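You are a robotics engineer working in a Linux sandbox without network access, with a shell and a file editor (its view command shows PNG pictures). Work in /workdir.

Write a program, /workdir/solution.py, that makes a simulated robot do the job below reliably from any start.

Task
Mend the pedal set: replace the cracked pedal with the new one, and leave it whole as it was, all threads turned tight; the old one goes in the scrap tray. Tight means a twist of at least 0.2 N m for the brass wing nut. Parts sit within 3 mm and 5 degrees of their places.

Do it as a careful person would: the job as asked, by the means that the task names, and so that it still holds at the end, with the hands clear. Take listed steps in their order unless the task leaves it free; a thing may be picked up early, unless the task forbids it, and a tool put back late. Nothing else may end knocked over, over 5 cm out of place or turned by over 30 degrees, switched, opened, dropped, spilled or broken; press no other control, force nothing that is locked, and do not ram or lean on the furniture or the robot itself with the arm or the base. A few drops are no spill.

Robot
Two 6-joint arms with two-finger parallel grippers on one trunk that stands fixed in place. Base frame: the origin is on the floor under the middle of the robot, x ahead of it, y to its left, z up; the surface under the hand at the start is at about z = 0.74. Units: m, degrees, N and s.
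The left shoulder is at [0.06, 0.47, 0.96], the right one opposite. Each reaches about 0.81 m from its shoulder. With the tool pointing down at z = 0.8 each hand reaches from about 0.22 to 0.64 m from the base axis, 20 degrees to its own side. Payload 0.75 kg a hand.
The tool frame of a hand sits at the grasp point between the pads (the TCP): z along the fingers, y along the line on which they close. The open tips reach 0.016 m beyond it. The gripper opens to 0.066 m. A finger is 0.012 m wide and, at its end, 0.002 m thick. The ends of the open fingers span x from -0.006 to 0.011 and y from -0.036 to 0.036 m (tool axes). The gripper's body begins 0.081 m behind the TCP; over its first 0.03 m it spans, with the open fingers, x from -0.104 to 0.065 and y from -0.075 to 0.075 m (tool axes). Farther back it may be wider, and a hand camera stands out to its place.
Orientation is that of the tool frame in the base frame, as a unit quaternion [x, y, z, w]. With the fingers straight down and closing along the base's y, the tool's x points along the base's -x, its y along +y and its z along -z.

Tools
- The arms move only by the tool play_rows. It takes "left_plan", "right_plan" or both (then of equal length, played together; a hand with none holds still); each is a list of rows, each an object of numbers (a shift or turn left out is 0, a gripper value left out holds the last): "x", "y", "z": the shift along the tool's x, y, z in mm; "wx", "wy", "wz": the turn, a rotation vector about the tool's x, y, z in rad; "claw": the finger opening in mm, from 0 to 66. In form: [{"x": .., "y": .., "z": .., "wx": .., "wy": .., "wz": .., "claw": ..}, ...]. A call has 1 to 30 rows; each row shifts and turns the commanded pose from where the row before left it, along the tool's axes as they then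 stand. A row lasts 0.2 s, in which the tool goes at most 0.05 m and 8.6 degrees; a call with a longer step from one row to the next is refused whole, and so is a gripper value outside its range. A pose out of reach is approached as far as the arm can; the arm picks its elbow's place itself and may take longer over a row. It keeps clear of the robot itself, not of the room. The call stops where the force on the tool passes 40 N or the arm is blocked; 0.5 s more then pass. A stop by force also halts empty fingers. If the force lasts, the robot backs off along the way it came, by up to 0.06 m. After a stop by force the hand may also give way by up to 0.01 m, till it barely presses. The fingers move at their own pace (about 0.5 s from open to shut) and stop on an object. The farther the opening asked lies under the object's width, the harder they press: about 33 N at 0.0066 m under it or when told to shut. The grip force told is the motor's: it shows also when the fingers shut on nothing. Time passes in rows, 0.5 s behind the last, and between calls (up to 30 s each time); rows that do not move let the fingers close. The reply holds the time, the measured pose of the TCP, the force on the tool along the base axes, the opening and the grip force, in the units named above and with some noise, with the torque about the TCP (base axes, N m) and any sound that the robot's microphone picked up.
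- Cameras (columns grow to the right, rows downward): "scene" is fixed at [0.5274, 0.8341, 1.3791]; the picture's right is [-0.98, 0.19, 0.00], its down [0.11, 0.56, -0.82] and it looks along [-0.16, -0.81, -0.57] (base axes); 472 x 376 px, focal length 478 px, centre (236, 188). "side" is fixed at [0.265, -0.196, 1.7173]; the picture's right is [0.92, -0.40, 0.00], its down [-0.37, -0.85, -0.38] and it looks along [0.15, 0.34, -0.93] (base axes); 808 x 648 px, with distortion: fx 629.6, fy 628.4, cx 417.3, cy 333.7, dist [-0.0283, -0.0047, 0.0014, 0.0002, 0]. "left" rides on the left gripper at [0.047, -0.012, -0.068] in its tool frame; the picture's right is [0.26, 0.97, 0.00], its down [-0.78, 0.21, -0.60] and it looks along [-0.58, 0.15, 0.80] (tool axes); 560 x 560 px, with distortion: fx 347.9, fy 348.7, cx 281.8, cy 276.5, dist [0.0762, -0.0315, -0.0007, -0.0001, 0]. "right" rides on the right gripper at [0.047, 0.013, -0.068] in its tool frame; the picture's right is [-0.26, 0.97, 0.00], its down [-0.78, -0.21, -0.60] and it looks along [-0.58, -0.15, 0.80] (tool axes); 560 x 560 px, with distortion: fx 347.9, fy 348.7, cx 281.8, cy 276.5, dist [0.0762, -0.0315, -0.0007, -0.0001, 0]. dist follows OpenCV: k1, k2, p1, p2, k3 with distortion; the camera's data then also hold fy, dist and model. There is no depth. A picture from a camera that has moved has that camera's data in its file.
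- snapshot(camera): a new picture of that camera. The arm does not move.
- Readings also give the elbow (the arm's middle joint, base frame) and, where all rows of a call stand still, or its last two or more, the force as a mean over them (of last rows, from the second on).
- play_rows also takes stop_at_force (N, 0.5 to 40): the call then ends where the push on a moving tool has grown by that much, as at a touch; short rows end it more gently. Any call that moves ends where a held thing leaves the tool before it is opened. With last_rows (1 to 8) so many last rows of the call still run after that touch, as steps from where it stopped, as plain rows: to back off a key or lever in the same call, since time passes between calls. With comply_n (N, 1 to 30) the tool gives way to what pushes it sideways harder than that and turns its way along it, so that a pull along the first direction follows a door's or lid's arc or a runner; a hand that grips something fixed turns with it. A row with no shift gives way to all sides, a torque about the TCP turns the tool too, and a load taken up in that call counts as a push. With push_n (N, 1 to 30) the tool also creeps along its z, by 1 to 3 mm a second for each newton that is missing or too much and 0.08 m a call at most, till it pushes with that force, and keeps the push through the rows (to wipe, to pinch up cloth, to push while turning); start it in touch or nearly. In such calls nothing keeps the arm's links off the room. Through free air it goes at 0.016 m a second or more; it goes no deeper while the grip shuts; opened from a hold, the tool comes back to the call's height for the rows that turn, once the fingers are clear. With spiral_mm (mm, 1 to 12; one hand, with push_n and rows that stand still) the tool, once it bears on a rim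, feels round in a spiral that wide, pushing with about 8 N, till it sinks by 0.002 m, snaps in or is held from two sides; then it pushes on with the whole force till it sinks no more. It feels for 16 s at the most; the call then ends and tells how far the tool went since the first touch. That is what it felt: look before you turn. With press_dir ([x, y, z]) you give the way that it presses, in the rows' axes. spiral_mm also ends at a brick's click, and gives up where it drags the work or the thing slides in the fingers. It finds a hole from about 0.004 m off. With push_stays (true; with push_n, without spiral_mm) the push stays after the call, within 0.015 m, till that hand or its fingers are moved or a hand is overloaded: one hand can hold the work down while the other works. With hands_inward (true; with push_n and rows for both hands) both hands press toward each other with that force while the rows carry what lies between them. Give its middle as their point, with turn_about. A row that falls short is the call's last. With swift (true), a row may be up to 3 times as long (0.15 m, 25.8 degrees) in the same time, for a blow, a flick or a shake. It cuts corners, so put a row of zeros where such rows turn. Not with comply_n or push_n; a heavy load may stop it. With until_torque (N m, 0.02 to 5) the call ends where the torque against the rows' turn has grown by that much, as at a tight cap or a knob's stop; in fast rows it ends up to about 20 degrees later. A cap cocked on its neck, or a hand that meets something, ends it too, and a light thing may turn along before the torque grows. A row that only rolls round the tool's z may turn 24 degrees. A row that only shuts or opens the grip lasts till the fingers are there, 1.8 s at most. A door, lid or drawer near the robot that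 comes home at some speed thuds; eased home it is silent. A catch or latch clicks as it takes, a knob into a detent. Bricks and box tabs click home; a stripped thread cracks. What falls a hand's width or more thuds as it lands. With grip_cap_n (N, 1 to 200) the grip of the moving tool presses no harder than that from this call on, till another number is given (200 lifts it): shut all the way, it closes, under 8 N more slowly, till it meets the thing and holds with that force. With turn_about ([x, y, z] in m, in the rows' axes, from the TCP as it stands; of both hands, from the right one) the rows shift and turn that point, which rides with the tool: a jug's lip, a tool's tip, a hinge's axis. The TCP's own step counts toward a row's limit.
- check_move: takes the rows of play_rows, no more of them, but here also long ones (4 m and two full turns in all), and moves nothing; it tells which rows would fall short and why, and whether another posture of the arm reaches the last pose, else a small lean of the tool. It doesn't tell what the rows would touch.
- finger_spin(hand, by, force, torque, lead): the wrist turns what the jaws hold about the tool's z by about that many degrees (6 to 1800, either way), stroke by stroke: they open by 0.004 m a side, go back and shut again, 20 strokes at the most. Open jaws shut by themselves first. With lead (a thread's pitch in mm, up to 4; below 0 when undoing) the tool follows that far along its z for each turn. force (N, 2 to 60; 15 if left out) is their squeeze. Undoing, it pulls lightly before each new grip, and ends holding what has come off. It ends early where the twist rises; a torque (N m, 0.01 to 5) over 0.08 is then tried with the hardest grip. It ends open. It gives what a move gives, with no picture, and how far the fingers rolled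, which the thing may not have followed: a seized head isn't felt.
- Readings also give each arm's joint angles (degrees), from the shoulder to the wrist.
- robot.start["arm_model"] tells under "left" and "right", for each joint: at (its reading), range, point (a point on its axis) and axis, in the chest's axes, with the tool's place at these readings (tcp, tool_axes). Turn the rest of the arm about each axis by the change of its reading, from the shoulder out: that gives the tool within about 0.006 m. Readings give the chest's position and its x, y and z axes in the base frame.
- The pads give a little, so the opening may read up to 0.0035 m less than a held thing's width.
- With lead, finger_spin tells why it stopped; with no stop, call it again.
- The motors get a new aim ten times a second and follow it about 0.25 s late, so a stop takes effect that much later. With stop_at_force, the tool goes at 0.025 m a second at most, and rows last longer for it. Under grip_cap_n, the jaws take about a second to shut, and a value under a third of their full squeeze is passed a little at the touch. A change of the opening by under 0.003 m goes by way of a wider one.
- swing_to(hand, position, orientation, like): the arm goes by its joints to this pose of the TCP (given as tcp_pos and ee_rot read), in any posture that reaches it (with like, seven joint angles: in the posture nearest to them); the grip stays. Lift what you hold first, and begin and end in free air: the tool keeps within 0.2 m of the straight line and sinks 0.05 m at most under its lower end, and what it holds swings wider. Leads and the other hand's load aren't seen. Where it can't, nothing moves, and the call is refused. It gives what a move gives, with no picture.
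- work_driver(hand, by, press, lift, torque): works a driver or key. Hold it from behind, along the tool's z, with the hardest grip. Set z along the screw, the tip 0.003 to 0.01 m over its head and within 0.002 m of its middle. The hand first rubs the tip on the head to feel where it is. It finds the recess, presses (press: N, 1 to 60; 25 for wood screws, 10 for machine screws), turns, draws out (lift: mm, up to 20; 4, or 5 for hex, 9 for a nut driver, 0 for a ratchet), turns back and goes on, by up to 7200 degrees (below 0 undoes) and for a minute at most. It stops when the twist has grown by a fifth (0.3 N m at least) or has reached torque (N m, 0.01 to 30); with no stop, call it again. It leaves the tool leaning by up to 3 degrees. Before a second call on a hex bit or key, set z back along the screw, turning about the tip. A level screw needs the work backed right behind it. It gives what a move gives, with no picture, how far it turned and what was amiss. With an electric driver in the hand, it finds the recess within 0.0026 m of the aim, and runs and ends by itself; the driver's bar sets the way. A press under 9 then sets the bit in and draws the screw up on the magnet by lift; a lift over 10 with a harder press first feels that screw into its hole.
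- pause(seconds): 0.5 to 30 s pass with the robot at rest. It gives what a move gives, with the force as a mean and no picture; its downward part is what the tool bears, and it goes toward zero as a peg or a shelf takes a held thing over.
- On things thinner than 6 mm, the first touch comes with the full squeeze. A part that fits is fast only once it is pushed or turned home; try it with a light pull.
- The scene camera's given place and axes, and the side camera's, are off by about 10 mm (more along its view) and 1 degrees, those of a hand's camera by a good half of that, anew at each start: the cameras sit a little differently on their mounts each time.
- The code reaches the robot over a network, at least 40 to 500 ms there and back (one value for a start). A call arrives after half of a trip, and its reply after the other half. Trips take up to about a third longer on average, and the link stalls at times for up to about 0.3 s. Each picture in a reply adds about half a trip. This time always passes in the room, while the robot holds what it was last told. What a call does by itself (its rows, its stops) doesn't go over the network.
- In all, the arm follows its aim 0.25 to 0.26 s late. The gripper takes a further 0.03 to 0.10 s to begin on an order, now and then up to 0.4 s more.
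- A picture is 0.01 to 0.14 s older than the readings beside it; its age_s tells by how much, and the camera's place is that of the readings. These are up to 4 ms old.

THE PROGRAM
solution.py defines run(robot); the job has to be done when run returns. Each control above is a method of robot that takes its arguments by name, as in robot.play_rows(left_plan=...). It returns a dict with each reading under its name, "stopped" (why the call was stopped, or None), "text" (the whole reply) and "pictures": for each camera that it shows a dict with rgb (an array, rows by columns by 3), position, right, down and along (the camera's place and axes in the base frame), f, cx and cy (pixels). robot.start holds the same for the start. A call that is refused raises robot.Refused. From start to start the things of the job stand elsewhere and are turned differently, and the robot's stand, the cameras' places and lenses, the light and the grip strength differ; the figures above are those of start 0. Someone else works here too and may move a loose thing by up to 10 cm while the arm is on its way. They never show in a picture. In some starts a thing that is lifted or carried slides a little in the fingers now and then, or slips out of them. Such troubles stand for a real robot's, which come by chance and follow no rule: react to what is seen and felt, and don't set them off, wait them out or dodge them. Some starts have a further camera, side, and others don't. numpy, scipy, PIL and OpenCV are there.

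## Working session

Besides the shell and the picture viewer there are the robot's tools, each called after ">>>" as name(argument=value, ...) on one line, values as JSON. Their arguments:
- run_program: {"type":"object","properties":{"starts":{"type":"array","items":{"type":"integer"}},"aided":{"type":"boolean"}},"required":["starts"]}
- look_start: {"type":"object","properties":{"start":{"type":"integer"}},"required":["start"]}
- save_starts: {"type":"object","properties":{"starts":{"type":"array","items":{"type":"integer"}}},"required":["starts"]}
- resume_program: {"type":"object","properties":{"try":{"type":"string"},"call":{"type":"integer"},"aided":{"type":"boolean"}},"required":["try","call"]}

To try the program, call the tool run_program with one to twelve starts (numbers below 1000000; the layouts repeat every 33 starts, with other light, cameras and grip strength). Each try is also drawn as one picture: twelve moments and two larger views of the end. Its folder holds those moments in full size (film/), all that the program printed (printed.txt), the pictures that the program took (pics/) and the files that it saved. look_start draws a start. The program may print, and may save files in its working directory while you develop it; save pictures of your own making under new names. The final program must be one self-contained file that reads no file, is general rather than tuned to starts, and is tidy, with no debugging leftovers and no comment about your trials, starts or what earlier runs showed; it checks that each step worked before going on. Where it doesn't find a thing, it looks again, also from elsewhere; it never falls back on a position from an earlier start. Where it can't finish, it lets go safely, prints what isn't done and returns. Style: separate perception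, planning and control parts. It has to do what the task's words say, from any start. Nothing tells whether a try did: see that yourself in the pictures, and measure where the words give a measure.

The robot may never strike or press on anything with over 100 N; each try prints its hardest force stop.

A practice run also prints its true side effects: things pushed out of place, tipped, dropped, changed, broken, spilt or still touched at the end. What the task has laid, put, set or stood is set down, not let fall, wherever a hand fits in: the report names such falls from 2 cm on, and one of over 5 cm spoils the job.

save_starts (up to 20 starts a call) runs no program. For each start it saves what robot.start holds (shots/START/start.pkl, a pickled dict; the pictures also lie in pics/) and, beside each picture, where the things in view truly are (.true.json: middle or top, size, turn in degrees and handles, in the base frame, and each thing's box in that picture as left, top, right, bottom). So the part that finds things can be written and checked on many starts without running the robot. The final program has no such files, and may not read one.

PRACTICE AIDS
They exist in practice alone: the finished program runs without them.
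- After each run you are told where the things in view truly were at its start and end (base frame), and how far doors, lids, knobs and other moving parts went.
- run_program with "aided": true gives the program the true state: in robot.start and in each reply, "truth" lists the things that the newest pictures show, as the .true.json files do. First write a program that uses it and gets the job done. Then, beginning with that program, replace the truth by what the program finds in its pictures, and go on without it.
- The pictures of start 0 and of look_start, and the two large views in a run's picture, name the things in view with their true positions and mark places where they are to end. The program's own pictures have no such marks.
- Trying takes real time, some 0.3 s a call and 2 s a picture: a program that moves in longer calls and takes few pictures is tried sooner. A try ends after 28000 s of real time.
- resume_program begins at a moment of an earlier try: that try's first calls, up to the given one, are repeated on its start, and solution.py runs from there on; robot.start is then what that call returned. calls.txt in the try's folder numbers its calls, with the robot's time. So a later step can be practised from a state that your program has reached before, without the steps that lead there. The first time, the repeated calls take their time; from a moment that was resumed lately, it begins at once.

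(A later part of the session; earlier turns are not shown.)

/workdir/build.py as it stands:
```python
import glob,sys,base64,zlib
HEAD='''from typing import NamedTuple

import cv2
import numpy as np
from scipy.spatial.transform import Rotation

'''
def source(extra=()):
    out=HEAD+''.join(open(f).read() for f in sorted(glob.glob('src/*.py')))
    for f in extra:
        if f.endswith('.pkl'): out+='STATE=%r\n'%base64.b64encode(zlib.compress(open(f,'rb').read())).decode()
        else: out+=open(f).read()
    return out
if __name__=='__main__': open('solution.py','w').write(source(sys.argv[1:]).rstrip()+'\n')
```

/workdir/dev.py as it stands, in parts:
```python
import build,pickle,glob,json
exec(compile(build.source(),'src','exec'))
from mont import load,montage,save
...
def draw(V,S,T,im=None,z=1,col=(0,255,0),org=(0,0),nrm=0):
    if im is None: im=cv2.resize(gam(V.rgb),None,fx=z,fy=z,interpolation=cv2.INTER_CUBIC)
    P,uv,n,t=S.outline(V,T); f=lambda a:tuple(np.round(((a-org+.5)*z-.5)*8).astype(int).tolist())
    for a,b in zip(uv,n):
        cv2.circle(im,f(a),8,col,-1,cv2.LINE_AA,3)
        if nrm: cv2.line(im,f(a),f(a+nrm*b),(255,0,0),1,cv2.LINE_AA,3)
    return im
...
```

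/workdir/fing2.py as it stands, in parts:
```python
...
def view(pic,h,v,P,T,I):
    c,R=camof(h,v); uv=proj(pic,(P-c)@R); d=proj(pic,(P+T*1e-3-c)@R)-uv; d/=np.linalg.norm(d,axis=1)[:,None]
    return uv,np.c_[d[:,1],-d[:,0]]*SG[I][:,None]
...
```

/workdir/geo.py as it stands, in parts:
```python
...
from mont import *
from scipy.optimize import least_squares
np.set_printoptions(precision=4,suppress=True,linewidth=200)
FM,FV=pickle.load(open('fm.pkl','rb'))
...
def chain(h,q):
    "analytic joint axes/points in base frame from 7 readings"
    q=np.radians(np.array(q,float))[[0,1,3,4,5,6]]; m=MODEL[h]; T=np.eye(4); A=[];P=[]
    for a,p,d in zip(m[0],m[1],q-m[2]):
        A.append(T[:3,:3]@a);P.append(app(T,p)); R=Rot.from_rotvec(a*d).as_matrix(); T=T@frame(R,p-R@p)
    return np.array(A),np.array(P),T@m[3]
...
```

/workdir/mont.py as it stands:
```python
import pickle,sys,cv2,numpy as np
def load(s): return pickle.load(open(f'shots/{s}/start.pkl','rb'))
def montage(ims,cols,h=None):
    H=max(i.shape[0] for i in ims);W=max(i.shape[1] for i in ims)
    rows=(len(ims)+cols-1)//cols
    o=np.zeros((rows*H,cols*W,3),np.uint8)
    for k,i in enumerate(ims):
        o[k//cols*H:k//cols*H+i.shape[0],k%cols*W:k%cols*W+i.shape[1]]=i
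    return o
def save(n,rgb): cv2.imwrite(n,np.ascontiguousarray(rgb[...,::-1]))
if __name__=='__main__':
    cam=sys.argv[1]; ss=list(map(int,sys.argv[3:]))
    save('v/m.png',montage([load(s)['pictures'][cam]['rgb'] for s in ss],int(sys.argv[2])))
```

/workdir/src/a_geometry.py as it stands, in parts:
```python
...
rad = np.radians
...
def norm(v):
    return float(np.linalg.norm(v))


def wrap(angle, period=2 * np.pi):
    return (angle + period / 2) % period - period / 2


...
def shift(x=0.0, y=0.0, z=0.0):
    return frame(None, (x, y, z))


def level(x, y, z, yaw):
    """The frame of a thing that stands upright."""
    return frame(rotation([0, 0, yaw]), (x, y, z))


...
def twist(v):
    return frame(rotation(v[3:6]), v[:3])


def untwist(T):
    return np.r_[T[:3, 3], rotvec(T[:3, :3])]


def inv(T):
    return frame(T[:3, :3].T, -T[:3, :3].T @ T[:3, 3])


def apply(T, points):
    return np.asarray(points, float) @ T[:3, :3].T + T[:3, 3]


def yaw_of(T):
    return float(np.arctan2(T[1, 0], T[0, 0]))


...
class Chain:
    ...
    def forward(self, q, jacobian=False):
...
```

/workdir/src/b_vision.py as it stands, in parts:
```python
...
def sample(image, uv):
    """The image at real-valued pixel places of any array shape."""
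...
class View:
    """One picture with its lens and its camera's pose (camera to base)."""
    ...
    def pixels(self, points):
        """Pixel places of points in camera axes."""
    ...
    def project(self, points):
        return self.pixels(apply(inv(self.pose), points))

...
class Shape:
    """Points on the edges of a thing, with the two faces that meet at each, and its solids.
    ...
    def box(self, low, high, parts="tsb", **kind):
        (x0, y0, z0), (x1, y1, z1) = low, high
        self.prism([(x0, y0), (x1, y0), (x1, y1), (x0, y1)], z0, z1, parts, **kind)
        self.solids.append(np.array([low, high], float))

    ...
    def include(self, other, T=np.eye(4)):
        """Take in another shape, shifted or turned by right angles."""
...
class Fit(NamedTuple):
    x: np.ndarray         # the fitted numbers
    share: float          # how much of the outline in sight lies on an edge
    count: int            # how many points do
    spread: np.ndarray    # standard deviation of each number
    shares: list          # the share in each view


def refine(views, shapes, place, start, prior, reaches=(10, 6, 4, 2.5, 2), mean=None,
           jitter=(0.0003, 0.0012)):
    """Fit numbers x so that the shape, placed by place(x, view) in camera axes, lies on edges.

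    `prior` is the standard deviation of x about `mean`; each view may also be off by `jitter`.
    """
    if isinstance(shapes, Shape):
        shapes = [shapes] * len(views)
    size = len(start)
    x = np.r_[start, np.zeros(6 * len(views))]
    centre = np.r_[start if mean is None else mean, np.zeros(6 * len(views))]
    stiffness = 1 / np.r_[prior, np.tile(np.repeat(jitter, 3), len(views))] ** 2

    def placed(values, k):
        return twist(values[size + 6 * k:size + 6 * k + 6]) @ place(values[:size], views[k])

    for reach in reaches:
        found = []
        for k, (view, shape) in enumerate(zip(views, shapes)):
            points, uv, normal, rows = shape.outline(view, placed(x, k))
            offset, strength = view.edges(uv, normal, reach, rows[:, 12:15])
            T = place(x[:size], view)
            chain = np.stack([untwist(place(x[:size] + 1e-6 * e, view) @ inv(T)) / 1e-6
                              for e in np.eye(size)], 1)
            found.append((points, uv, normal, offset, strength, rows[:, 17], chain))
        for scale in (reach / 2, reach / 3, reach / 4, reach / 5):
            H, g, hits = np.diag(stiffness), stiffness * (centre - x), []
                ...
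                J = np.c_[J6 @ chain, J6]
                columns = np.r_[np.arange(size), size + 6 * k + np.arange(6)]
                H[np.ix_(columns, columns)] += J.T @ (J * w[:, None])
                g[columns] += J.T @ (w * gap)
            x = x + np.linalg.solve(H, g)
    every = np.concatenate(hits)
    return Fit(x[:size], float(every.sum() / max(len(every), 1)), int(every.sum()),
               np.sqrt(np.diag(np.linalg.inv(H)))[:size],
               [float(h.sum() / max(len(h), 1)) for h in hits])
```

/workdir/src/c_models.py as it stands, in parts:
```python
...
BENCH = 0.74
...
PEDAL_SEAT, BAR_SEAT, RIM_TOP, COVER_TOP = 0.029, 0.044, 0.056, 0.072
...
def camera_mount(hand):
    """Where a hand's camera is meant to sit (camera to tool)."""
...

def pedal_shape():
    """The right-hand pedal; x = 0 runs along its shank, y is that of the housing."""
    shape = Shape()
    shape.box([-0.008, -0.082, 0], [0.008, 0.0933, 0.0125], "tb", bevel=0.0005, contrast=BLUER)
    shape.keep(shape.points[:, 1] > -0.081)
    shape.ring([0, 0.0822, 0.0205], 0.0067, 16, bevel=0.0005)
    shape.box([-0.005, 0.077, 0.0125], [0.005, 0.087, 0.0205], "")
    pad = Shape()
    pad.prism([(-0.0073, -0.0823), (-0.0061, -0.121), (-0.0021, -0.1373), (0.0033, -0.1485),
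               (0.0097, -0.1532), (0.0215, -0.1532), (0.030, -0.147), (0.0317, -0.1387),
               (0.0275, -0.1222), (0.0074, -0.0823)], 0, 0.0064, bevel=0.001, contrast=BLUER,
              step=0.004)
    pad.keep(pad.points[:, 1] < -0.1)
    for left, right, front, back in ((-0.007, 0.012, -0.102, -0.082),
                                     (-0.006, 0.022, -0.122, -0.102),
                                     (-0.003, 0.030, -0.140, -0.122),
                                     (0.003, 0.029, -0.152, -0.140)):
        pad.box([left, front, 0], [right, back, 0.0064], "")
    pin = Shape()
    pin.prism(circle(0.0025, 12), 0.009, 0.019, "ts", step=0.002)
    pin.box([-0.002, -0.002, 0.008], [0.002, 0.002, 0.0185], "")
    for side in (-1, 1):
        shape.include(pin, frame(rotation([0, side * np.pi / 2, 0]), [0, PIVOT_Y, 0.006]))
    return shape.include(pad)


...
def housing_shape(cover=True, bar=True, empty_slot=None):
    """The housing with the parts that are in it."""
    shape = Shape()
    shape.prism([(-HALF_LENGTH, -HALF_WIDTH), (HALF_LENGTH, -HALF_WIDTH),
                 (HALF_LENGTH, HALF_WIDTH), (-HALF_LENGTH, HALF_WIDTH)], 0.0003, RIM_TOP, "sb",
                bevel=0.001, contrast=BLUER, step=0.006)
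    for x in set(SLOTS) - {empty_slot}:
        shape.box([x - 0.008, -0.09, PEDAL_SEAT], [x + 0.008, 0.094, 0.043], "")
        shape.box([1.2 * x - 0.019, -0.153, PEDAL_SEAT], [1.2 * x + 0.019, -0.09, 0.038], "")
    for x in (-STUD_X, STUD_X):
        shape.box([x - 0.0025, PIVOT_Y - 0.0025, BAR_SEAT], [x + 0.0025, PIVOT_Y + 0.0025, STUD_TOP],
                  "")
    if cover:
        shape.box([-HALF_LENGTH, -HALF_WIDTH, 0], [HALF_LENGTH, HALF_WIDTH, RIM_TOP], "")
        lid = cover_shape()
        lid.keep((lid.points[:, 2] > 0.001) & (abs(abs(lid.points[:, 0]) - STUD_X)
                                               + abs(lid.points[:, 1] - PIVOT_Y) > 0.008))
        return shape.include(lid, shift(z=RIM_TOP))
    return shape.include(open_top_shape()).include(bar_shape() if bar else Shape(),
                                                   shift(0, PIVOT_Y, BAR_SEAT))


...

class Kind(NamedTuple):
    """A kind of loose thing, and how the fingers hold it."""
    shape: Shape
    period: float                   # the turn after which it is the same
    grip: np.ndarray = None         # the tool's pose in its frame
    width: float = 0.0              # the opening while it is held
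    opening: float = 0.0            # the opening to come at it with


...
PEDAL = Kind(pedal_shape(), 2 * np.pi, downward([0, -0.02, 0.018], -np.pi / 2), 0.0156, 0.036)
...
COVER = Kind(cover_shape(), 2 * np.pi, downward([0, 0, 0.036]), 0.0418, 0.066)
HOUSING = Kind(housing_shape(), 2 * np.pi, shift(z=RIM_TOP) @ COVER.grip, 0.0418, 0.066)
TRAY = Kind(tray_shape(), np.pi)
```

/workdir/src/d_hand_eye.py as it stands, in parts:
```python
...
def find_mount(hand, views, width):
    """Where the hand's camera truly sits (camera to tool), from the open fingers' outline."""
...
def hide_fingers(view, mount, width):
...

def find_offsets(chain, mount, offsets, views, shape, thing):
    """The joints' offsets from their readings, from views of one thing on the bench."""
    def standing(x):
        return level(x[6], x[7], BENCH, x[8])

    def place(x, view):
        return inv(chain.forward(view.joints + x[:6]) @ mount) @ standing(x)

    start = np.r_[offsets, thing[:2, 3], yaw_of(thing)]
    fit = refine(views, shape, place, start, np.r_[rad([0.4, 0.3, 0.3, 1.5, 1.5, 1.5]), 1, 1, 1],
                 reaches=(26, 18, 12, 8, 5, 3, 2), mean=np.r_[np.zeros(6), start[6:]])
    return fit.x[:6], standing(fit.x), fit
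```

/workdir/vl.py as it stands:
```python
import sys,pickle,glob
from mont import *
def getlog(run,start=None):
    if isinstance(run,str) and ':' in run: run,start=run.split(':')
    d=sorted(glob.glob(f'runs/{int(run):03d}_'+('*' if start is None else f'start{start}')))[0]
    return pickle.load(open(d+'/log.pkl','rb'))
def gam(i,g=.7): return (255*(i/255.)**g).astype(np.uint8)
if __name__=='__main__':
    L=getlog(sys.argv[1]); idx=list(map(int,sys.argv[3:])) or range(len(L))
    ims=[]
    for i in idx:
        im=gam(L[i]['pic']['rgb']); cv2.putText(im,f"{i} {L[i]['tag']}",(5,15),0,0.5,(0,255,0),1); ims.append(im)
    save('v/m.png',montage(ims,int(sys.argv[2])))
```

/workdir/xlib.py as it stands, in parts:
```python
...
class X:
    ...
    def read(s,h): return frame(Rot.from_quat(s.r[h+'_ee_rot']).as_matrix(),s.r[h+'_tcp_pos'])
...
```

View /workdir/v/m.png

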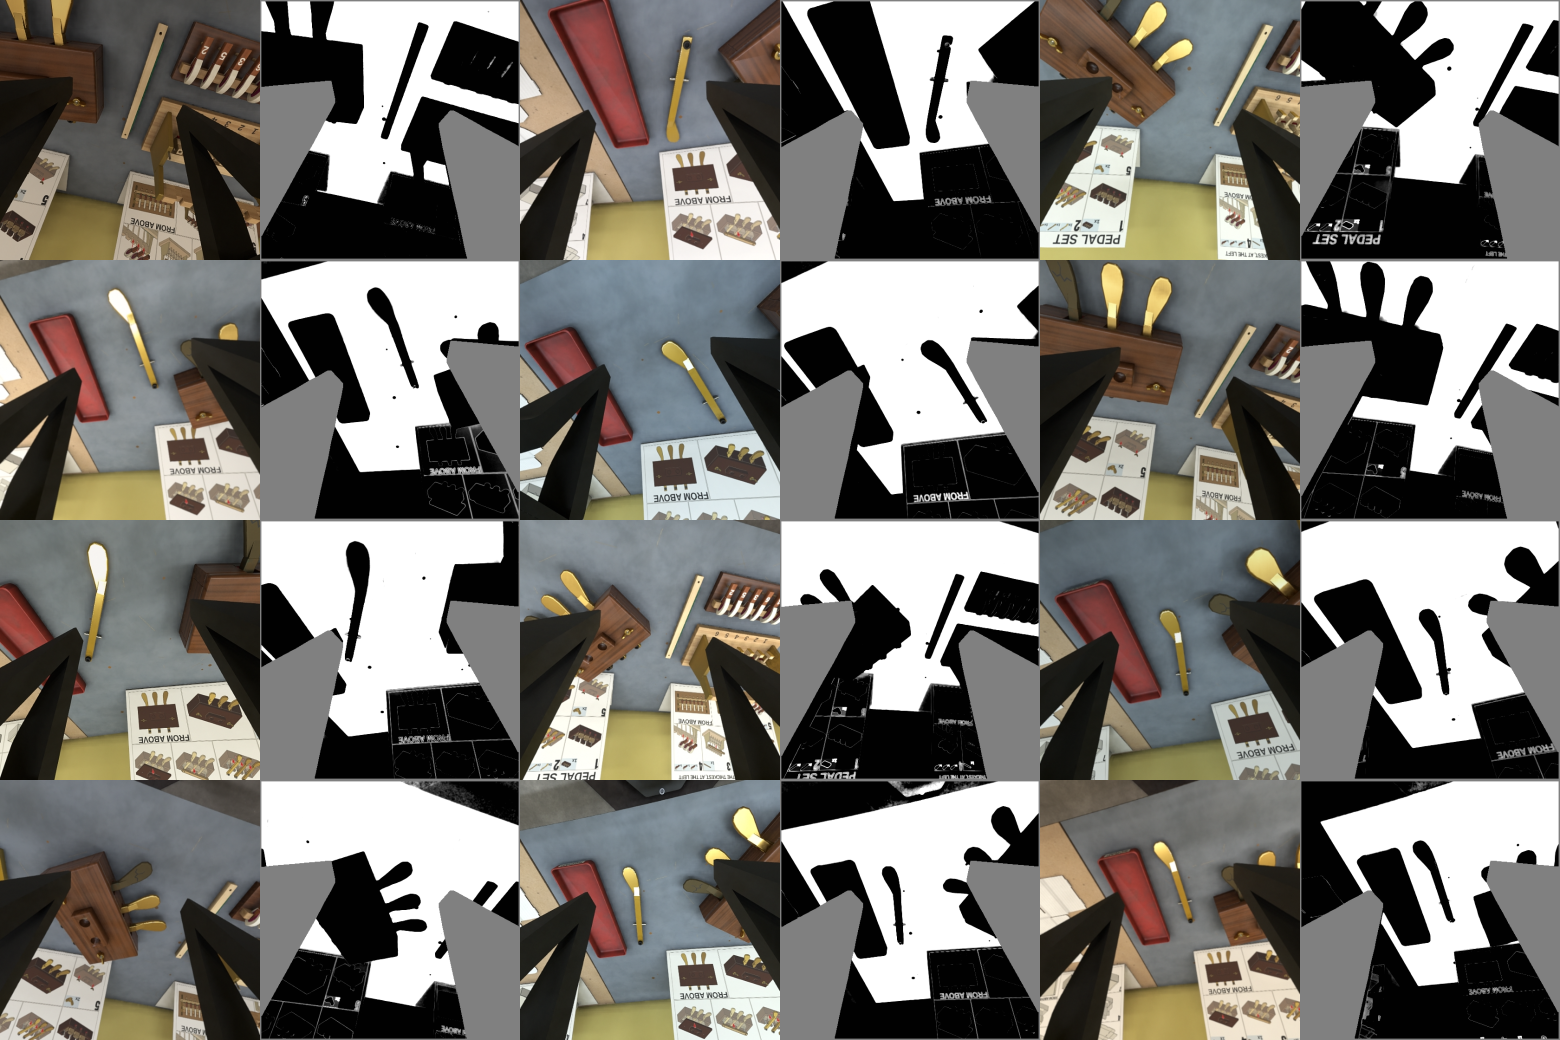

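```bash
cd /workdir && cat > src/d_finding.py <<'E'
# ======================================================================================
# Perception: finding things on the bench and in the hand
# ======================================================================================

# The stretch of bench in front of the robot: least and greatest x and y.
ZONE = np.array([[0.255, -0.46], [0.66, 0.50]])
STEADY, SHAKY = (0.0003, 0.0012), (0.006, 0.03)


def plane_grid(low, high, cell, z):
    xs, ys = (np.arange(a, b, cell) for a, b in zip(low, high))
    return np.stack(np.meshgrid(xs, ys, [z], indexing="ij"), -1)[:, :, 0]


def bench_likeness(view):
    """For each pixel: 1 where the grey-blue bench shows, -1 where a thing does, 0 if unseen."""
    log = np.log(view.image + 10)
    warmth, light = log[..., 0] - log[..., 2], log.mean(2)
    uv = view.project(plane_grid(*ZONE, 0.006, BENCH).reshape(-1, 3))
    uv = uv[(sample(view.free, uv) > 0.9) & (abs(sample(light, uv) - 4.75) < 0.8)]
    if len(uv) < 20:
        return np.zeros_like(view.free)
    warmths, lights = sample(warmth, uv), sample(light, uv)
    bench = warmths < np.percentile(warmths, 12) + 0.06
    warmth, light = warmth - np.median(warmths[bench]), light - np.median(lights[bench])
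    likeness = np.minimum.reduce([(0.15 - warmth) / 0.05, (0.42 - light) / 0.08,
                                  (light + 1.0) / 0.15])
    return (np.clip(likeness, -1, 1) * view.free).astype(np.float32)


def seen_from_above(view, image, grid):
    ahead = apply(inv(view.pose), grid)[..., 2] > 0.03
    return sample(image, view.project(grid)) * ahead


def free_bench(views, cell):
    """Which cells of the zone show bare bench in any of the views; stains don't count."""
    grid = plane_grid(*ZONE, cell, BENCH)
    bare = np.any([seen_from_above(v, bench_likeness(v), grid) > 0.3 for v in views], 0)
    return cv2.morphologyEx(bare.astype(np.uint8), cv2.MORPH_CLOSE, np.ones((4, 4), np.uint8))


def fill_hulls(mask, hulls, value=1):
    """Fill the convex hull of each set of (row, column) places."""
    for points in hulls:
        hull = cv2.convexHull(np.round(points[:, ::-1] * 16).astype(np.int32))
        cv2.fillConvexPoly(mask, hull, value, cv2.LINE_8, 4)
    return mask


def silhouette_matches(view, likeness, shape, guess, radius, yaws, count):
    """Poses near the guess in which the shape covers things and has bench all round it."""
    corners = shape.corners
    extent = np.linalg.norm(corners[..., :2], axis=2).max()
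    cell = float(np.clip(extent / 50, 0.001, 0.003))
    height = guess[2, 3] + corners[..., 2].max() * 0.45
    half = int((extent + corners[..., 2].max()) / cell) + 6
    steps = np.ceil(np.broadcast_to(radius, 2) / cell).astype(int)
    low = guess[:2, 3] - (steps + half) * cell
    grid = plane_grid(low, guess[:2, 3] + (steps + half + 0.5) * cell, cell, height)
    picture, eye = seen_from_above(view, likeness, grid).astype(np.float32), view.pose[:3, 3]
    scores = []
    for yaw in yaws:
        points = apply(level(*guess[:3, 3], yaw), corners) - eye
        points = eye[:2] + points[..., :2] * (height - eye[2]) / np.minimum(points[..., 2:], -0.01)
        inside = fill_hulls(np.zeros((2 * half + 1,) * 2, np.uint8),
                            (points - guess[:2, 3]) / cell + half)
        ring = cv2.dilate(inside, np.ones((9, 9), np.uint8)) - inside
        kernel = (ring / max(ring.sum(), 1) - inside / max(inside.sum(), 1)) / 2
        scores.append(cv2.matchTemplate(picture, kernel.astype(np.float32), cv2.TM_CCORR))
    scores = np.array(scores)
    offsets = (np.moveaxis(np.indices(scores.shape[1:]), 0, -1) - steps) * cell
    scores -= 0.03 * np.linalg.norm(offsets / radius, axis=2)
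    matches = []
    for _ in range(count):
        k, i, j = np.unravel_index(scores.argmax(), scores.shape)
        matches.append((scores[k, i, j], guess[:2, 3] + offsets[i, j], yaws[k]))
        near = np.linalg.norm(offsets - offsets[i, j], axis=2) < extent / 2
        scores[(abs(wrap(yaws - yaws[k])) < rad(35))[:, None, None] & near] = -1
    return [(score, level(*xy, guess[2, 3], yaw)) for score, xy, yaw in matches]


def track(views, shape, guess, reaches=(12, 8, 5, 3, 2), jitter=STEADY, leeway=0.01):
    """The pose of an upright thing that is within a few millimetres of the guess."""
    def standing(x):
        return guess @ level(x[0], x[1], 0, x[2])

    fit = refine(views, shape, lambda x, view: inv(view.pose) @ standing(x), np.zeros(3),
                 [leeway, leeway, leeway * 20], reaches, jitter=jitter)
    return standing(fit.x), fit


def find(view, kind, guess=None, radius=0.13, turn=np.pi, jitter=STEADY):
    """The pose of a thing that stands on the bench, near the guess if any, or None."""
    if guess is None:
        guess, radius = level(*ZONE.mean(0), BENCH, 0), (ZONE[1] - ZONE[0]) / 2
    likeness = bench_likeness(view)
    turn = min(turn, kind.period / 2)
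    yaws = yaw_of(guess) + np.arange(-turn, turn, rad(4))
    best, found = 0.0, None
    for score, pose in silhouette_matches(view, likeness, kind.shape, guess, radius, yaws, 4):
        if score < 0.25:
            continue
        yaws = yaw_of(pose) + rad(np.arange(-6, 6.1, 1.5))
        (score, pose), = silhouette_matches(view, likeness, kind.shape, pose, 0.025, yaws, 1)
        pose, fit = track([view], kind.shape, pose, jitter=jitter)
        if score > 0.4 and fit.share > 0.6 and fit.count >= 40 and score * fit.share > best:
            best, found = score * fit.share, pose
        if DEBUG: print('   cand %.2f share %.2f n %d' % (score, fit.share, fit.count), pose[:2, 3], '%.0f' % np.degrees(yaw_of(pose)))
    return found


E
git mv 2>/dev/null; mv src/d_hand_eye.py src/e_hand_eye.py
sed -i 's/^HEAD=.*/HEAD='"'''"'from typing import NamedTuple/' build.py
cat > t17.py <<'E'
from dev import *
import time
def truth(s):
    th={}
    for f in glob.glob(f'shots/{s}/pics/*.true.json'):
        for t in json.load(open(f))['things']: th[t['name']]=t
    o={}
    t=th.get('housing cover'); o['H']=level(*t['centre'][:2],.74,rad(t['yaw']))
    t=th['new pedal']; o['P']=level(*t['centre'][:2],.74,rad(t['yaw']))@shift(-.0065,.03)
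    t=th['brass scrap']; o['T']=level(*t['top'][:2],.74,rad(t['yaw']+90))
    return o
import dev; 
if __name__=='__main__':
  for s in range(33):
    st=load(s); tr=truth(s); out=[]
    for h,n,K in (('left','H',HOUSING),('right','T',TRAY),('right','P',PEDAL)):
        V=View(st['pictures'][h]); M,f=find_mount(h,[V],.066); V.pose=V.pose@inv(camera_mount(h))@M; hide_fingers(V,M,.066); t0=time.time()
        T=find(V,K,jitter=SHAKY)
        out.append(n+(' none' if T is None else ' %s %.0f'%(np.round((T[:2,3]-tr[n][:2,3])*1e3),np.degrees(wrap(yaw_of(T)-yaw_of(tr[n]),K.period)))))
    print(s,' | '.join(out),'%.1fs'%(time.time()-t0))
E
sed -i 's/^exec(compile/DEBUG=0\nexec(compile/' dev.py; python3 t17.py
```

```text
0 H none | T none | P [  2. -13.] -1 0.4s
1 H none | T [-0.  2.] -2 | P [-7.  5.] -2 0.4s
2 H [1. 7.] 2 | T [-10.  -7.] -1 | P [-6.  1.] -2 0.4s
3 H [6. 0.] 174 | T none | P [ -1. -10.] -1 0.4s
4 H [-2.  2.] 1 | T [ 4. 16.] 3 | P [ 3. 13.] 3 0.4s
5 H [ 5. 15.] 5 | T [-4. 11.] -1 | P [ 8. 31.] -5 0.4s
6 H [ 4. -4.] 3 | T [ -6. -16.] -3 | P [ -6. -19.] -3 0.6s
7 H none | T [16. 20.] 5 | P [-1. 28.] 3 0.5s
8 H [-2. -3.] 178 | T [-18.   1.] -2 | P [-13.   3.] -1 0.4s
9 H [5. 7.] 2 | T [-2. -5.] -4 | P [ -4. -14.] -3 0.4s
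10 H none | T [ 8. 25.] 3 | P [-0. 39.] 1 0.4s
11 H [2. 1.] -2 | T [ -9. -11.] -3 | P [-17.  -7.] -2 0.4s
12 H [1. 5.] 1 | T none | P [11.  6.] -1 0.4s
13 H [8. 8.] 2 | T none | P [0. 1.] -0 0.5s
14 H none | T [-4.  2.] -0 | P [-4. -1.] 0 0.5s
15 H [ 1. -7.] -1 | T [ -4. -14.] -2 | P [ 10. -10.] -2 0.5s
16 H [-1.  1.] -3 | T [12. 14.] 3 | P [-4. 15.] 4 0.3s
17 H [2. 4.] 1 | T [ 3. -6.] -2 | P [  5. -11.] -1 0.3s
18 H [-3. -6.] 1 | T none | P [-5. -2.] 0 0.4s
19 H [1. 7.] 2 | T [-8.  1.] -1 | P [-6.  0.] -1 0.4s
20 H [ 6. 12.] 3 | T [ 6. 14.] 3 | P [-7. 10.] 3 0.4s
21 H [-2.  3.] -2 | T [ 7. -3.] 0 | P [ 7. -6.] 0 0.3s
22 H [2. 1.] -1 | T [ -2. -12.] -3 | P [  0. -13.] -2 0.4s
23 H none | T [-33.  -7.] -1 | P [-15.  -6.] -2 0.3s
24 H [10.  1.] -2 | T [-5.  2.] -1 | P [  6. -12.] 2 0.3s
25 H none | T [ -4. -10.] -4 | P [ 9. -8.] -6 0.4s
26 H none | T [8. 6.] -0 | P [22. 11.] -1 0.3s
27 H none | T [  3. -14.] -2 | P [  1. -26.] -0 0.4s
28 H [3. 0.] 2 | T [-10.   0.] -3 | P [-5.  9.] -4 0.3s
29 H none | T [-1. -4.] -2 | P [-5.  4.] -2 0.3s
30 H [-2. -0.] 0 | T [-14.  -3.] -1 | P [-16.   8.] -2 0.4s
31 H [0. 4.] -0 | T [ -2. -10.] -0 | P [ 5. -3.] -2 0.4s
32 H [ -4. -14.] 1 | T [5. 8.] 1 | P [-3. 13.] 0 0.4s
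```

```bash
cd /workdir && ls src && head -3 build.py && cat > t18.py <<'E'
from t17 import *
dev.DEBUG=1; ims=[]
for s,h,n,K in ((3,'left','H',HOUSING),(8,'left','H',HOUSING),(10,'left','H',HOUSING),(23,'left','H',HOUSING),(25,'left','H',HOUSING),(12,'right','T',TRAY),(13,'right','T',TRAY),(29,'left','H',HOUSING)):
    st=load(s); tr=truth(s)[n]; print(s,tr[:2,3],np.degrees(yaw_of(tr)))
    V=View(st['pictures'][h]); M,f=find_mount(h,[V],.066); V.pose=V.pose@inv(camera_mount(h))@M; hide_fingers(V,M,.066)
    T=find(V,K,jitter=SHAKY); ims.append(cv2.resize(draw(V,K.shape,inv(V.pose)@(tr if T is None else T)),(390,390),interpolation=cv2.INTER_AREA))
save('v/m.png',montage(ims,4))
E
python3 t18.py
```

```text
a_geometry.py
b_vision.py
c_models.py
d_finding.py
e_hand_eye.py
m_arm.py
import glob,sys,base64,zlib
HEAD='''from typing import NamedTuple

3 [0.428 0.1  ] -70.0
   cand 0.42 share 0.94 n 77 [0.434 0.1  ] 104
   cand 0.37 share 0.97 n 92 [0.418 0.094] -75
   cand 0.30 share 0.20 n 19 [0.402 0.119] -150
   cand 0.31 share 0.20 n 22 [0.41  0.122] 74
8 [0.539 0.15 ] -84.0
   cand 0.44 share 0.38 n 50 [0.523 0.182] -86
   cand 0.47 share 0.97 n 100 [0.537 0.147] 94
   cand 0.38 share 0.19 n 26 [0.517 0.174] -139
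   cand 0.37 share 0.16 n 20 [0.514 0.17 ] 67
10 [0.473 0.098] -55.0
   cand 0.39 share 1.00 n 74 [0.464 0.087] 121
   cand 0.36 share 1.00 n 74 [0.464 0.087] -59
   cand 0.28 share 0.13 n 14 [0.469 0.11 ] -176
   cand 0.35 share 0.23 n 25 [0.435 0.091] 98
23 [0.504 0.226] -51.0
   cand 0.27 share 0.53 n 46 [0.428 0.238] -146
   cand 0.33 share 0.91 n 72 [0.491 0.221] -56
   cand 0.26 share 0.49 n 42 [0.43  0.235] 34
   cand 0.30 share 0.90 n 72 [0.493 0.226] 125
25 [0.445 0.16 ] -39.0
12 [ 0.477 -0.302] 0.0
   cand 0.37 share 0.96 n 48 [ 0.484 -0.301] -0
   cand 0.27 share 0.14 n 9 [0.536 0.031] 1
13 [ 0.477 -0.352] 0.0
   cand 0.32 share 1.00 n 29 [ 0.477 -0.351] 0
29 [0.541 0.131] -79.0
   cand 0.38 share 0.57 n 41 [0.525 0.149] -86
   cand 0.33 share 0.21 n 21 [0.504 0.165] -162
   cand 0.27 share 0.17 n 18 [0.508 0.169] 22
   cand 0.30 share 0.13 n 10 [0.498 0.151] 78
```

View /workdir/v/m.png

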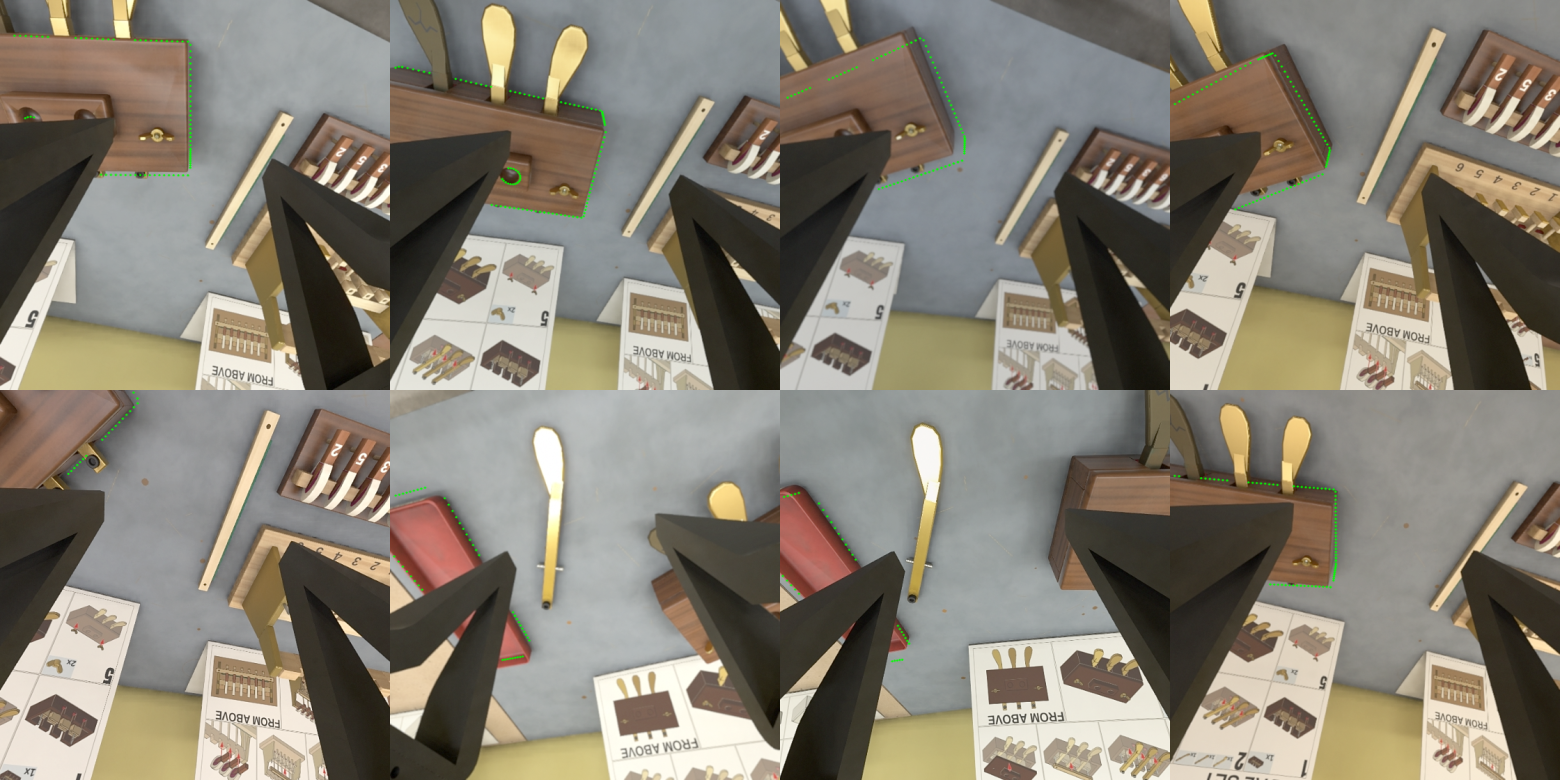

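```bash
cd /workdir && python3 - <<'E'
p='src/c_models.py'; s=open(p).read()
s=s.replace('''    for left, right, front, back in ((-0.007, 0.012, -0.102, -0.082),
                                     (-0.006, 0.022, -0.122, -0.102),
                                     (-0.003, 0.030, -0.140, -0.122),
                                     (0.003, 0.029, -0.152, -0.140)):
        pad.box([left, front, 0], [right, back, 0.0064], "")
    pin = Shape()''','''    pad.include(pad_solids(1))
    pin = Shape()''')
s=s.replace('''def pedal_shape():''','''def pad_solids(bend):
    """A pedal's foot pad, bent to the right (1), to the left (-1) or straight (0)."""
    shape = Shape()
    for middle, half, front, back in ((0.003, 0.0095, -0.102, -0.082), (0.008, 0.014, -0.122, -0.102),
                                      (0.0135, 0.0165, -0.14, -0.122), (0.016, 0.013, -0.152, -0.14)):
        shape.box([bend * middle - half, front, 0], [bend * middle + half, back, 0.0064], "")
    return shape


def pedal_shape():''')
s=s.replace('''        shape.box([x - 0.008, -0.09, PEDAL_SEAT], [x + 0.008, 0.094, 0.043], "")
        shape.box([1.2 * x - 0.019, -0.153, PEDAL_SEAT], [1.2 * x + 0.019, -0.09, 0.038], "")
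''','''        shape.box([x - 0.008, -0.082, PEDAL_SEAT], [x + 0.008, 0.0933, 0.0425], "")
        shape.include(pad_solids(np.sign(x)), shift(x, 0, PEDAL_SEAT))
''')
open(p,'w').write(s)

p='src/b_vision.py'; s=open(p).read()
s=s.replace('''    shares: list          # the share in each view
''','''    shares: list          # the share in each view
    placings: list        # the shape's frame in each view's camera axes
''')
s=s.replace('''               [float(h.sum() / max(len(h), 1)) for h in hits])''','''               [float(h.sum() / max(len(h), 1)) for h in hits],
               [placed(x, k) for k in range(len(views))])''')
s=s.replace('''    if isinstance(shapes, Shape):
        shapes = [shapes] * len(views)
''','').replace('def refine(views, shapes,','def refine(views, shape,').replace('for k, (view, shape) in enumerate(zip(views, shapes)):','for k, view in enumerate(views):')
open(p,'w').write(s)

p='src/d_finding.py'; s=open(p).read()
a=s.index('def free_bench'); b=s.index('def fill_hulls')
s=s[:a]+s[b:]
a=s.index('def find(view')
s=s[:a]+'''def agreement(view, likeness, shape, placing):
    """How well the shape covers things and has bench round it, and how much of it is in sight."""
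    corners = apply(placing, shape.corners)
    corners = corners[corners[..., 2].min(1) > 0.02]
    border = 140
    hulls = np.clip(view.pixels(corners)[..., ::-1], -2000, 2000) + border
    likeness = np.pad(likeness, border)
    inside = fill_hulls(np.zeros(likeness.shape, np.uint8), hulls)
    width = int(np.clip(0.008 * view.focal[0] / norm(placing[:3, 3]), 4, 20))
    ring = cv2.dilate(inside, np.ones((2 * width + 1,) * 2, np.uint8)) - inside
    inside, ring = likeness[inside > 0], likeness[ring > 0]
    known = np.count_nonzero(inside)
    score = ring.sum() / max(np.count_nonzero(ring), 1) - inside.sum() / max(known, 1)
    return score / 2, known / max(len(inside), 1)


class Sighting(NamedTuple):
    pose: np.ndarray      # the thing's frame in the base frame
    placing: np.ndarray   # the same in camera axes
    whole: float          # how much of it is in sight


def find(view, kind, guess=None, radius=0.13, turn=np.pi, jitter=STEADY):
    """Where a thing stands on the bench, near the guess if there is one, or None."""
    if guess is None:
        guess, radius = level(*ZONE.mean(0), BENCH, 0), (ZONE[1] - ZONE[0]) / 2
    likeness = bench_likeness(view)
    turn = min(turn, kind.period / 2)
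    yaws = yaw_of(guess) + np.arange(-turn, turn, rad(4))
    poses = silhouette_matches(view, likeness, kind.shape, guess, radius, yaws, 4)
    best, found = 0.0, None
    for pose in poses:
        yaws = yaw_of(pose) + rad(np.arange(-6, 6.1, 1.5))
        for pose in silhouette_matches(view, likeness, kind.shape, pose, 0.025, yaws, 1):
            pose, fit = track([view], kind.shape, pose, jitter=jitter)
            turned = turn > np.pi / 2 and kind in (HOUSING, COVER)
            for pose, fit in [(pose, fit)] + turned * [track([view], kind.shape,
                                                            pose @ HALF_TURN, jitter=jitter)]:
                score, whole = agreement(view, likeness, kind.shape, fit.placings[0])
                merit = score + 0.5 * fit.share + 0.2 * whole
                if DEBUG: print('   cand %.2f whole %.2f share %.2f n %d' % (score, whole, fit.share, fit.count), pose[:2, 3], '%.0f' % np.degrees(yaw_of(pose)))
                if score > 0.55 and fit.share > 0.6 and fit.count >= 35 and merit > best:
                    best, found = merit, Sighting(pose, fit.placings[0], whole)
    return found


def find_held(view, kind, expected):
    """The frame of a held thing in tool axes, and the fit; it may have slid between the pads."""
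    def fit_from(x, z, pitch):
        return refine([view], kind.shape, lambda v, view: inv(view.mount) @ twist(v) @ expected,
                      np.array([x, 0, z, 0, pitch, 0]), [0.004, 0.0004, 0.004, 0.015, 0.1, 0.015],
                      (8, 5, 3, 2, 2), jitter=(1e-6, 1e-6))

    fit = fit_from(0, 0, 0)
    return twist(fit.x) @ expected, fit


'''
s=s.replace('''        matches.append((scores[k, i, j], guess[:2, 3] + offsets[i, j], yaws[k]))
''','''        if scores[k, i, j] < 0.15:
            break
        matches.append(level(*(guess[:2, 3] + offsets[i, j]), guess[2, 3], yaws[k]))
''').replace('''    return [(score, level(*xy, guess[2, 3], yaw)) for score, xy, yaw in matches]''','''    return matches''')
s=s.replace('''STEADY, SHAKY = (0.0003, 0.0012), (0.006, 0.03)
''','''# How far a view's pose may be off (m, rad) with the joints' offsets known, and without.
STEADY, SHAKY = (0.0003, 0.0012), (0.006, 0.03)
HALF_TURN = level(0, 0, 0, np.pi)
''')
open(p,'w').write(s)

p='src/c_models.py'; s=open(p).read()
s=s.replace('''class Kind(NamedTuple):
    """A kind''','''@dataclass(eq=False)
class Kind:
    """A kind''')
open(p,'w').write(s)
p='build.py'; s=open(p).read()
s=s.replace("from typing import NamedTuple\n","from dataclasses import dataclass\nfrom itertools import product\nfrom typing import NamedTuple\n").replace("from scipy.spatial","from scipy.optimize import least_squares\nfrom scipy.spatial")
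open(p,'w').write(s)

p='src/e_hand_eye.py'; s=open(p).read()
a=s.index('def find_offsets')
s=s[:a]+'''# How far each joint may be from its reading; the first one only turns the arm's whole world.
OFFSET_SPREAD = rad([0.01, 0.4, 0.5, 1.5, 1.5, 2.5])


def find_offsets(chain, mount, views, kind, guess):
    """The joints' offsets from their readings, from views of one thing on the bench, or None."""
    def standing(x):
        return level(x[6], x[7], BENCH, x[8])

    def place(x, view):
        return inv(chain.forward(view.joints + x[:6]) @ mount) @ standing(x)

    def misfit(x):
        return np.concatenate([x[:6] / OFFSET_SPREAD]
                              + [untwist(inv(seen.placing) @ place(x, view))
                                 / np.repeat([0.002, 0.012], 3) for view, seen in sightings])

    sightings = [(view, find(view, kind, guess, 0.06, rad(16), SHAKY)) for view in views]
    sightings = [(view, seen) for view, seen in sightings if seen]
    if len(sightings) < 4:
        return None
    mean = np.r_[np.zeros(6), guess[:2, 3], yaw_of(guess)]
    start = least_squares(misfit, mean, loss="soft_l1", x_scale=0.01).x
    fit = refine(views, kind.shape, place, start, np.r_[OFFSET_SPREAD, 1, 1, 1],
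                 (10, 7, 5, 3, 2), mean=mean)
    if DEBUG: print('  offsets', len(sightings), np.degrees(start[:6]), np.degrees(fit.x[:6]), np.degrees(fit.spread[:6]), np.array(fit.shares))
    return (fit.x[:6], standing(fit.x)) if min(fit.shares) > 0.6 else None


'''
open(p,'w').write(s)
E
sed -i "s/T=find(V,K,jitter=SHAKY)/T=find(V,K,jitter=SHAKY); wh=T and T.whole; T=T and T.pose/; s/K.period)))))/K.period)))+' w%.2f'%wh))/" t17.py; python3 t17.py
```

```text
0 H none | T none | P [  2. -13.] -1 w1.00 0.4s
1 H none | T [-0.  2.] -2 w0.98 | P [-7.  5.] -2 w1.00 0.4s
2 H [4. 8.] 2 w0.77 | T [-10.  -7.] -1 w0.74 | P [-6.  1.] -2 w1.00 0.4s
3 H [-10.  -6.] -5 w0.46 | T none | P [ -1. -10.] -1 w1.00 0.5s
4 H [-2.  2.] 1 w0.74 | T [ 4. 16.] 3 w1.00 | P [ 3. 13.] 3 w1.00 0.5s
5 H [ 6. 17.] 5 w0.77 | T [-4. 11.] -1 w0.83 | P [ 8. 31.] -5 w1.00 0.5s
6 H [ 4. -4.] 3 w0.75 | T [ -6. -16.] -3 w0.78 | P [ -6. -19.] -3 w1.00 0.4s
7 H [4. 3.] 1 w0.41 | T [16. 20.] 5 w0.61 | P [-1. 28.] 3 w1.00 0.4s
8 H none | T [0. 2.] -0 w1.00 | P [-13.   3.] -1 w1.00 0.4s
9 H [5. 7.] 2 w0.92 | T [-2. -5.] -4 w1.00 | P [ -4. -14.] -3 w0.67 0.4s
10 H [-8. -8.] -4 w0.47 | T [ 8. 25.] 3 w0.99 | P [-0. 39.] 1 w1.00 0.4s
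11 H [2. 0.] -2 w0.76 | T [ -9. -11.] -3 w0.87 | P [-17.  -7.] -2 w0.82 0.5s
12 H [2. 5.] 1 w0.84 | T [7. 1.] -0 w0.52 | P [11.  6.] -1 w1.00 0.5s
13 H [8. 8.] 2 w0.76 | T none | P [0. 1.] -0 w1.00 0.5s
14 H none | T [-4.  2.] -0 w0.73 | P [-4. -1.] 0 w1.00 0.4s
15 H [-0. -8.] -2 w0.89 | T [ -4. -14.] -2 w0.91 | P [ 11. -10.] -2 w0.67 0.4s
16 H [-1.  1.] -3 w0.73 | T [12. 14.] 3 w0.69 | P [-4. 15.] 4 w1.00 0.5s
17 H [2. 4.] 1 w0.92 | T [ 3. -6.] -2 w0.71 | P [  5. -11.] -1 w1.00 0.4s
18 H [-1.  1.] 2 w0.63 | T [-1.  1.] 0 w0.55 | P [-5. -2.] 0 w1.00 0.4s
19 H [1. 7.] 2 w0.77 | T [-8.  1.] -1 w0.97 | P [-6.  0.] -1 w1.00 0.4s
20 H [ 6. 12.] 3 w0.78 | T [ 6. 14.] 3 w0.96 | P [-7. 10.] 3 w1.00 0.4s
21 H [-2.  2.] -2 w0.78 | T [ 7. -3.] 0 w0.84 | P [ 7. -6.] 0 w1.00 0.4s
22 H [2. 1.] -1 w0.85 | T [ -2. -12.] -3 w0.59 | P [  0. -13.] -2 w1.00 0.4s
23 H [-11.  -5.] -5 w0.45 | T [-33.  -7.] -1 w0.50 | P [-15.  -6.] -2 w0.52 0.4s
24 H [10. -2.] -3 w0.72 | T [-5.  2.] -1 w0.93 | P [  6. -12.] 2 w0.80 0.4s
25 H none | T [ -4. -10.] -4 w0.77 | P [ 9. -8.] -6 w1.00 0.5s
26 H [9. 7.] -177 w0.47 | T [8. 6.] -0 w0.95 | P [22. 11.] -1 w1.00 0.4s
27 H [25.  6.] -3 w0.38 | T [  3. -14.] -2 w0.59 | P [  1. -26.] -0 w1.00 0.4s
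28 H [3. 2.] 2 w0.41 | T [-10.   0.] -3 w0.82 | P [-5.  9.] -4 w0.75 0.4s
29 H [-6. -8.] -4 w0.46 | T [-1. -4.] -2 w0.98 | P [-5.  4.] -2 w1.00 0.6s
30 H [-2. -0.] 0 w0.62 | T [-14.  -3.] -1 w0.96 | P [-16.   8.] -2 w1.00 0.4s
31 H [0. 4.] -0 w0.81 | T [ -2. -10.] -0 w1.00 | P [ 5. -3.] -2 w1.00 0.5s
32 H [ -6. -13.] -179 w0.75 | T [5. 8.] 1 w0.62 | P [-3. 13.] 0 w1.00 0.5s
```

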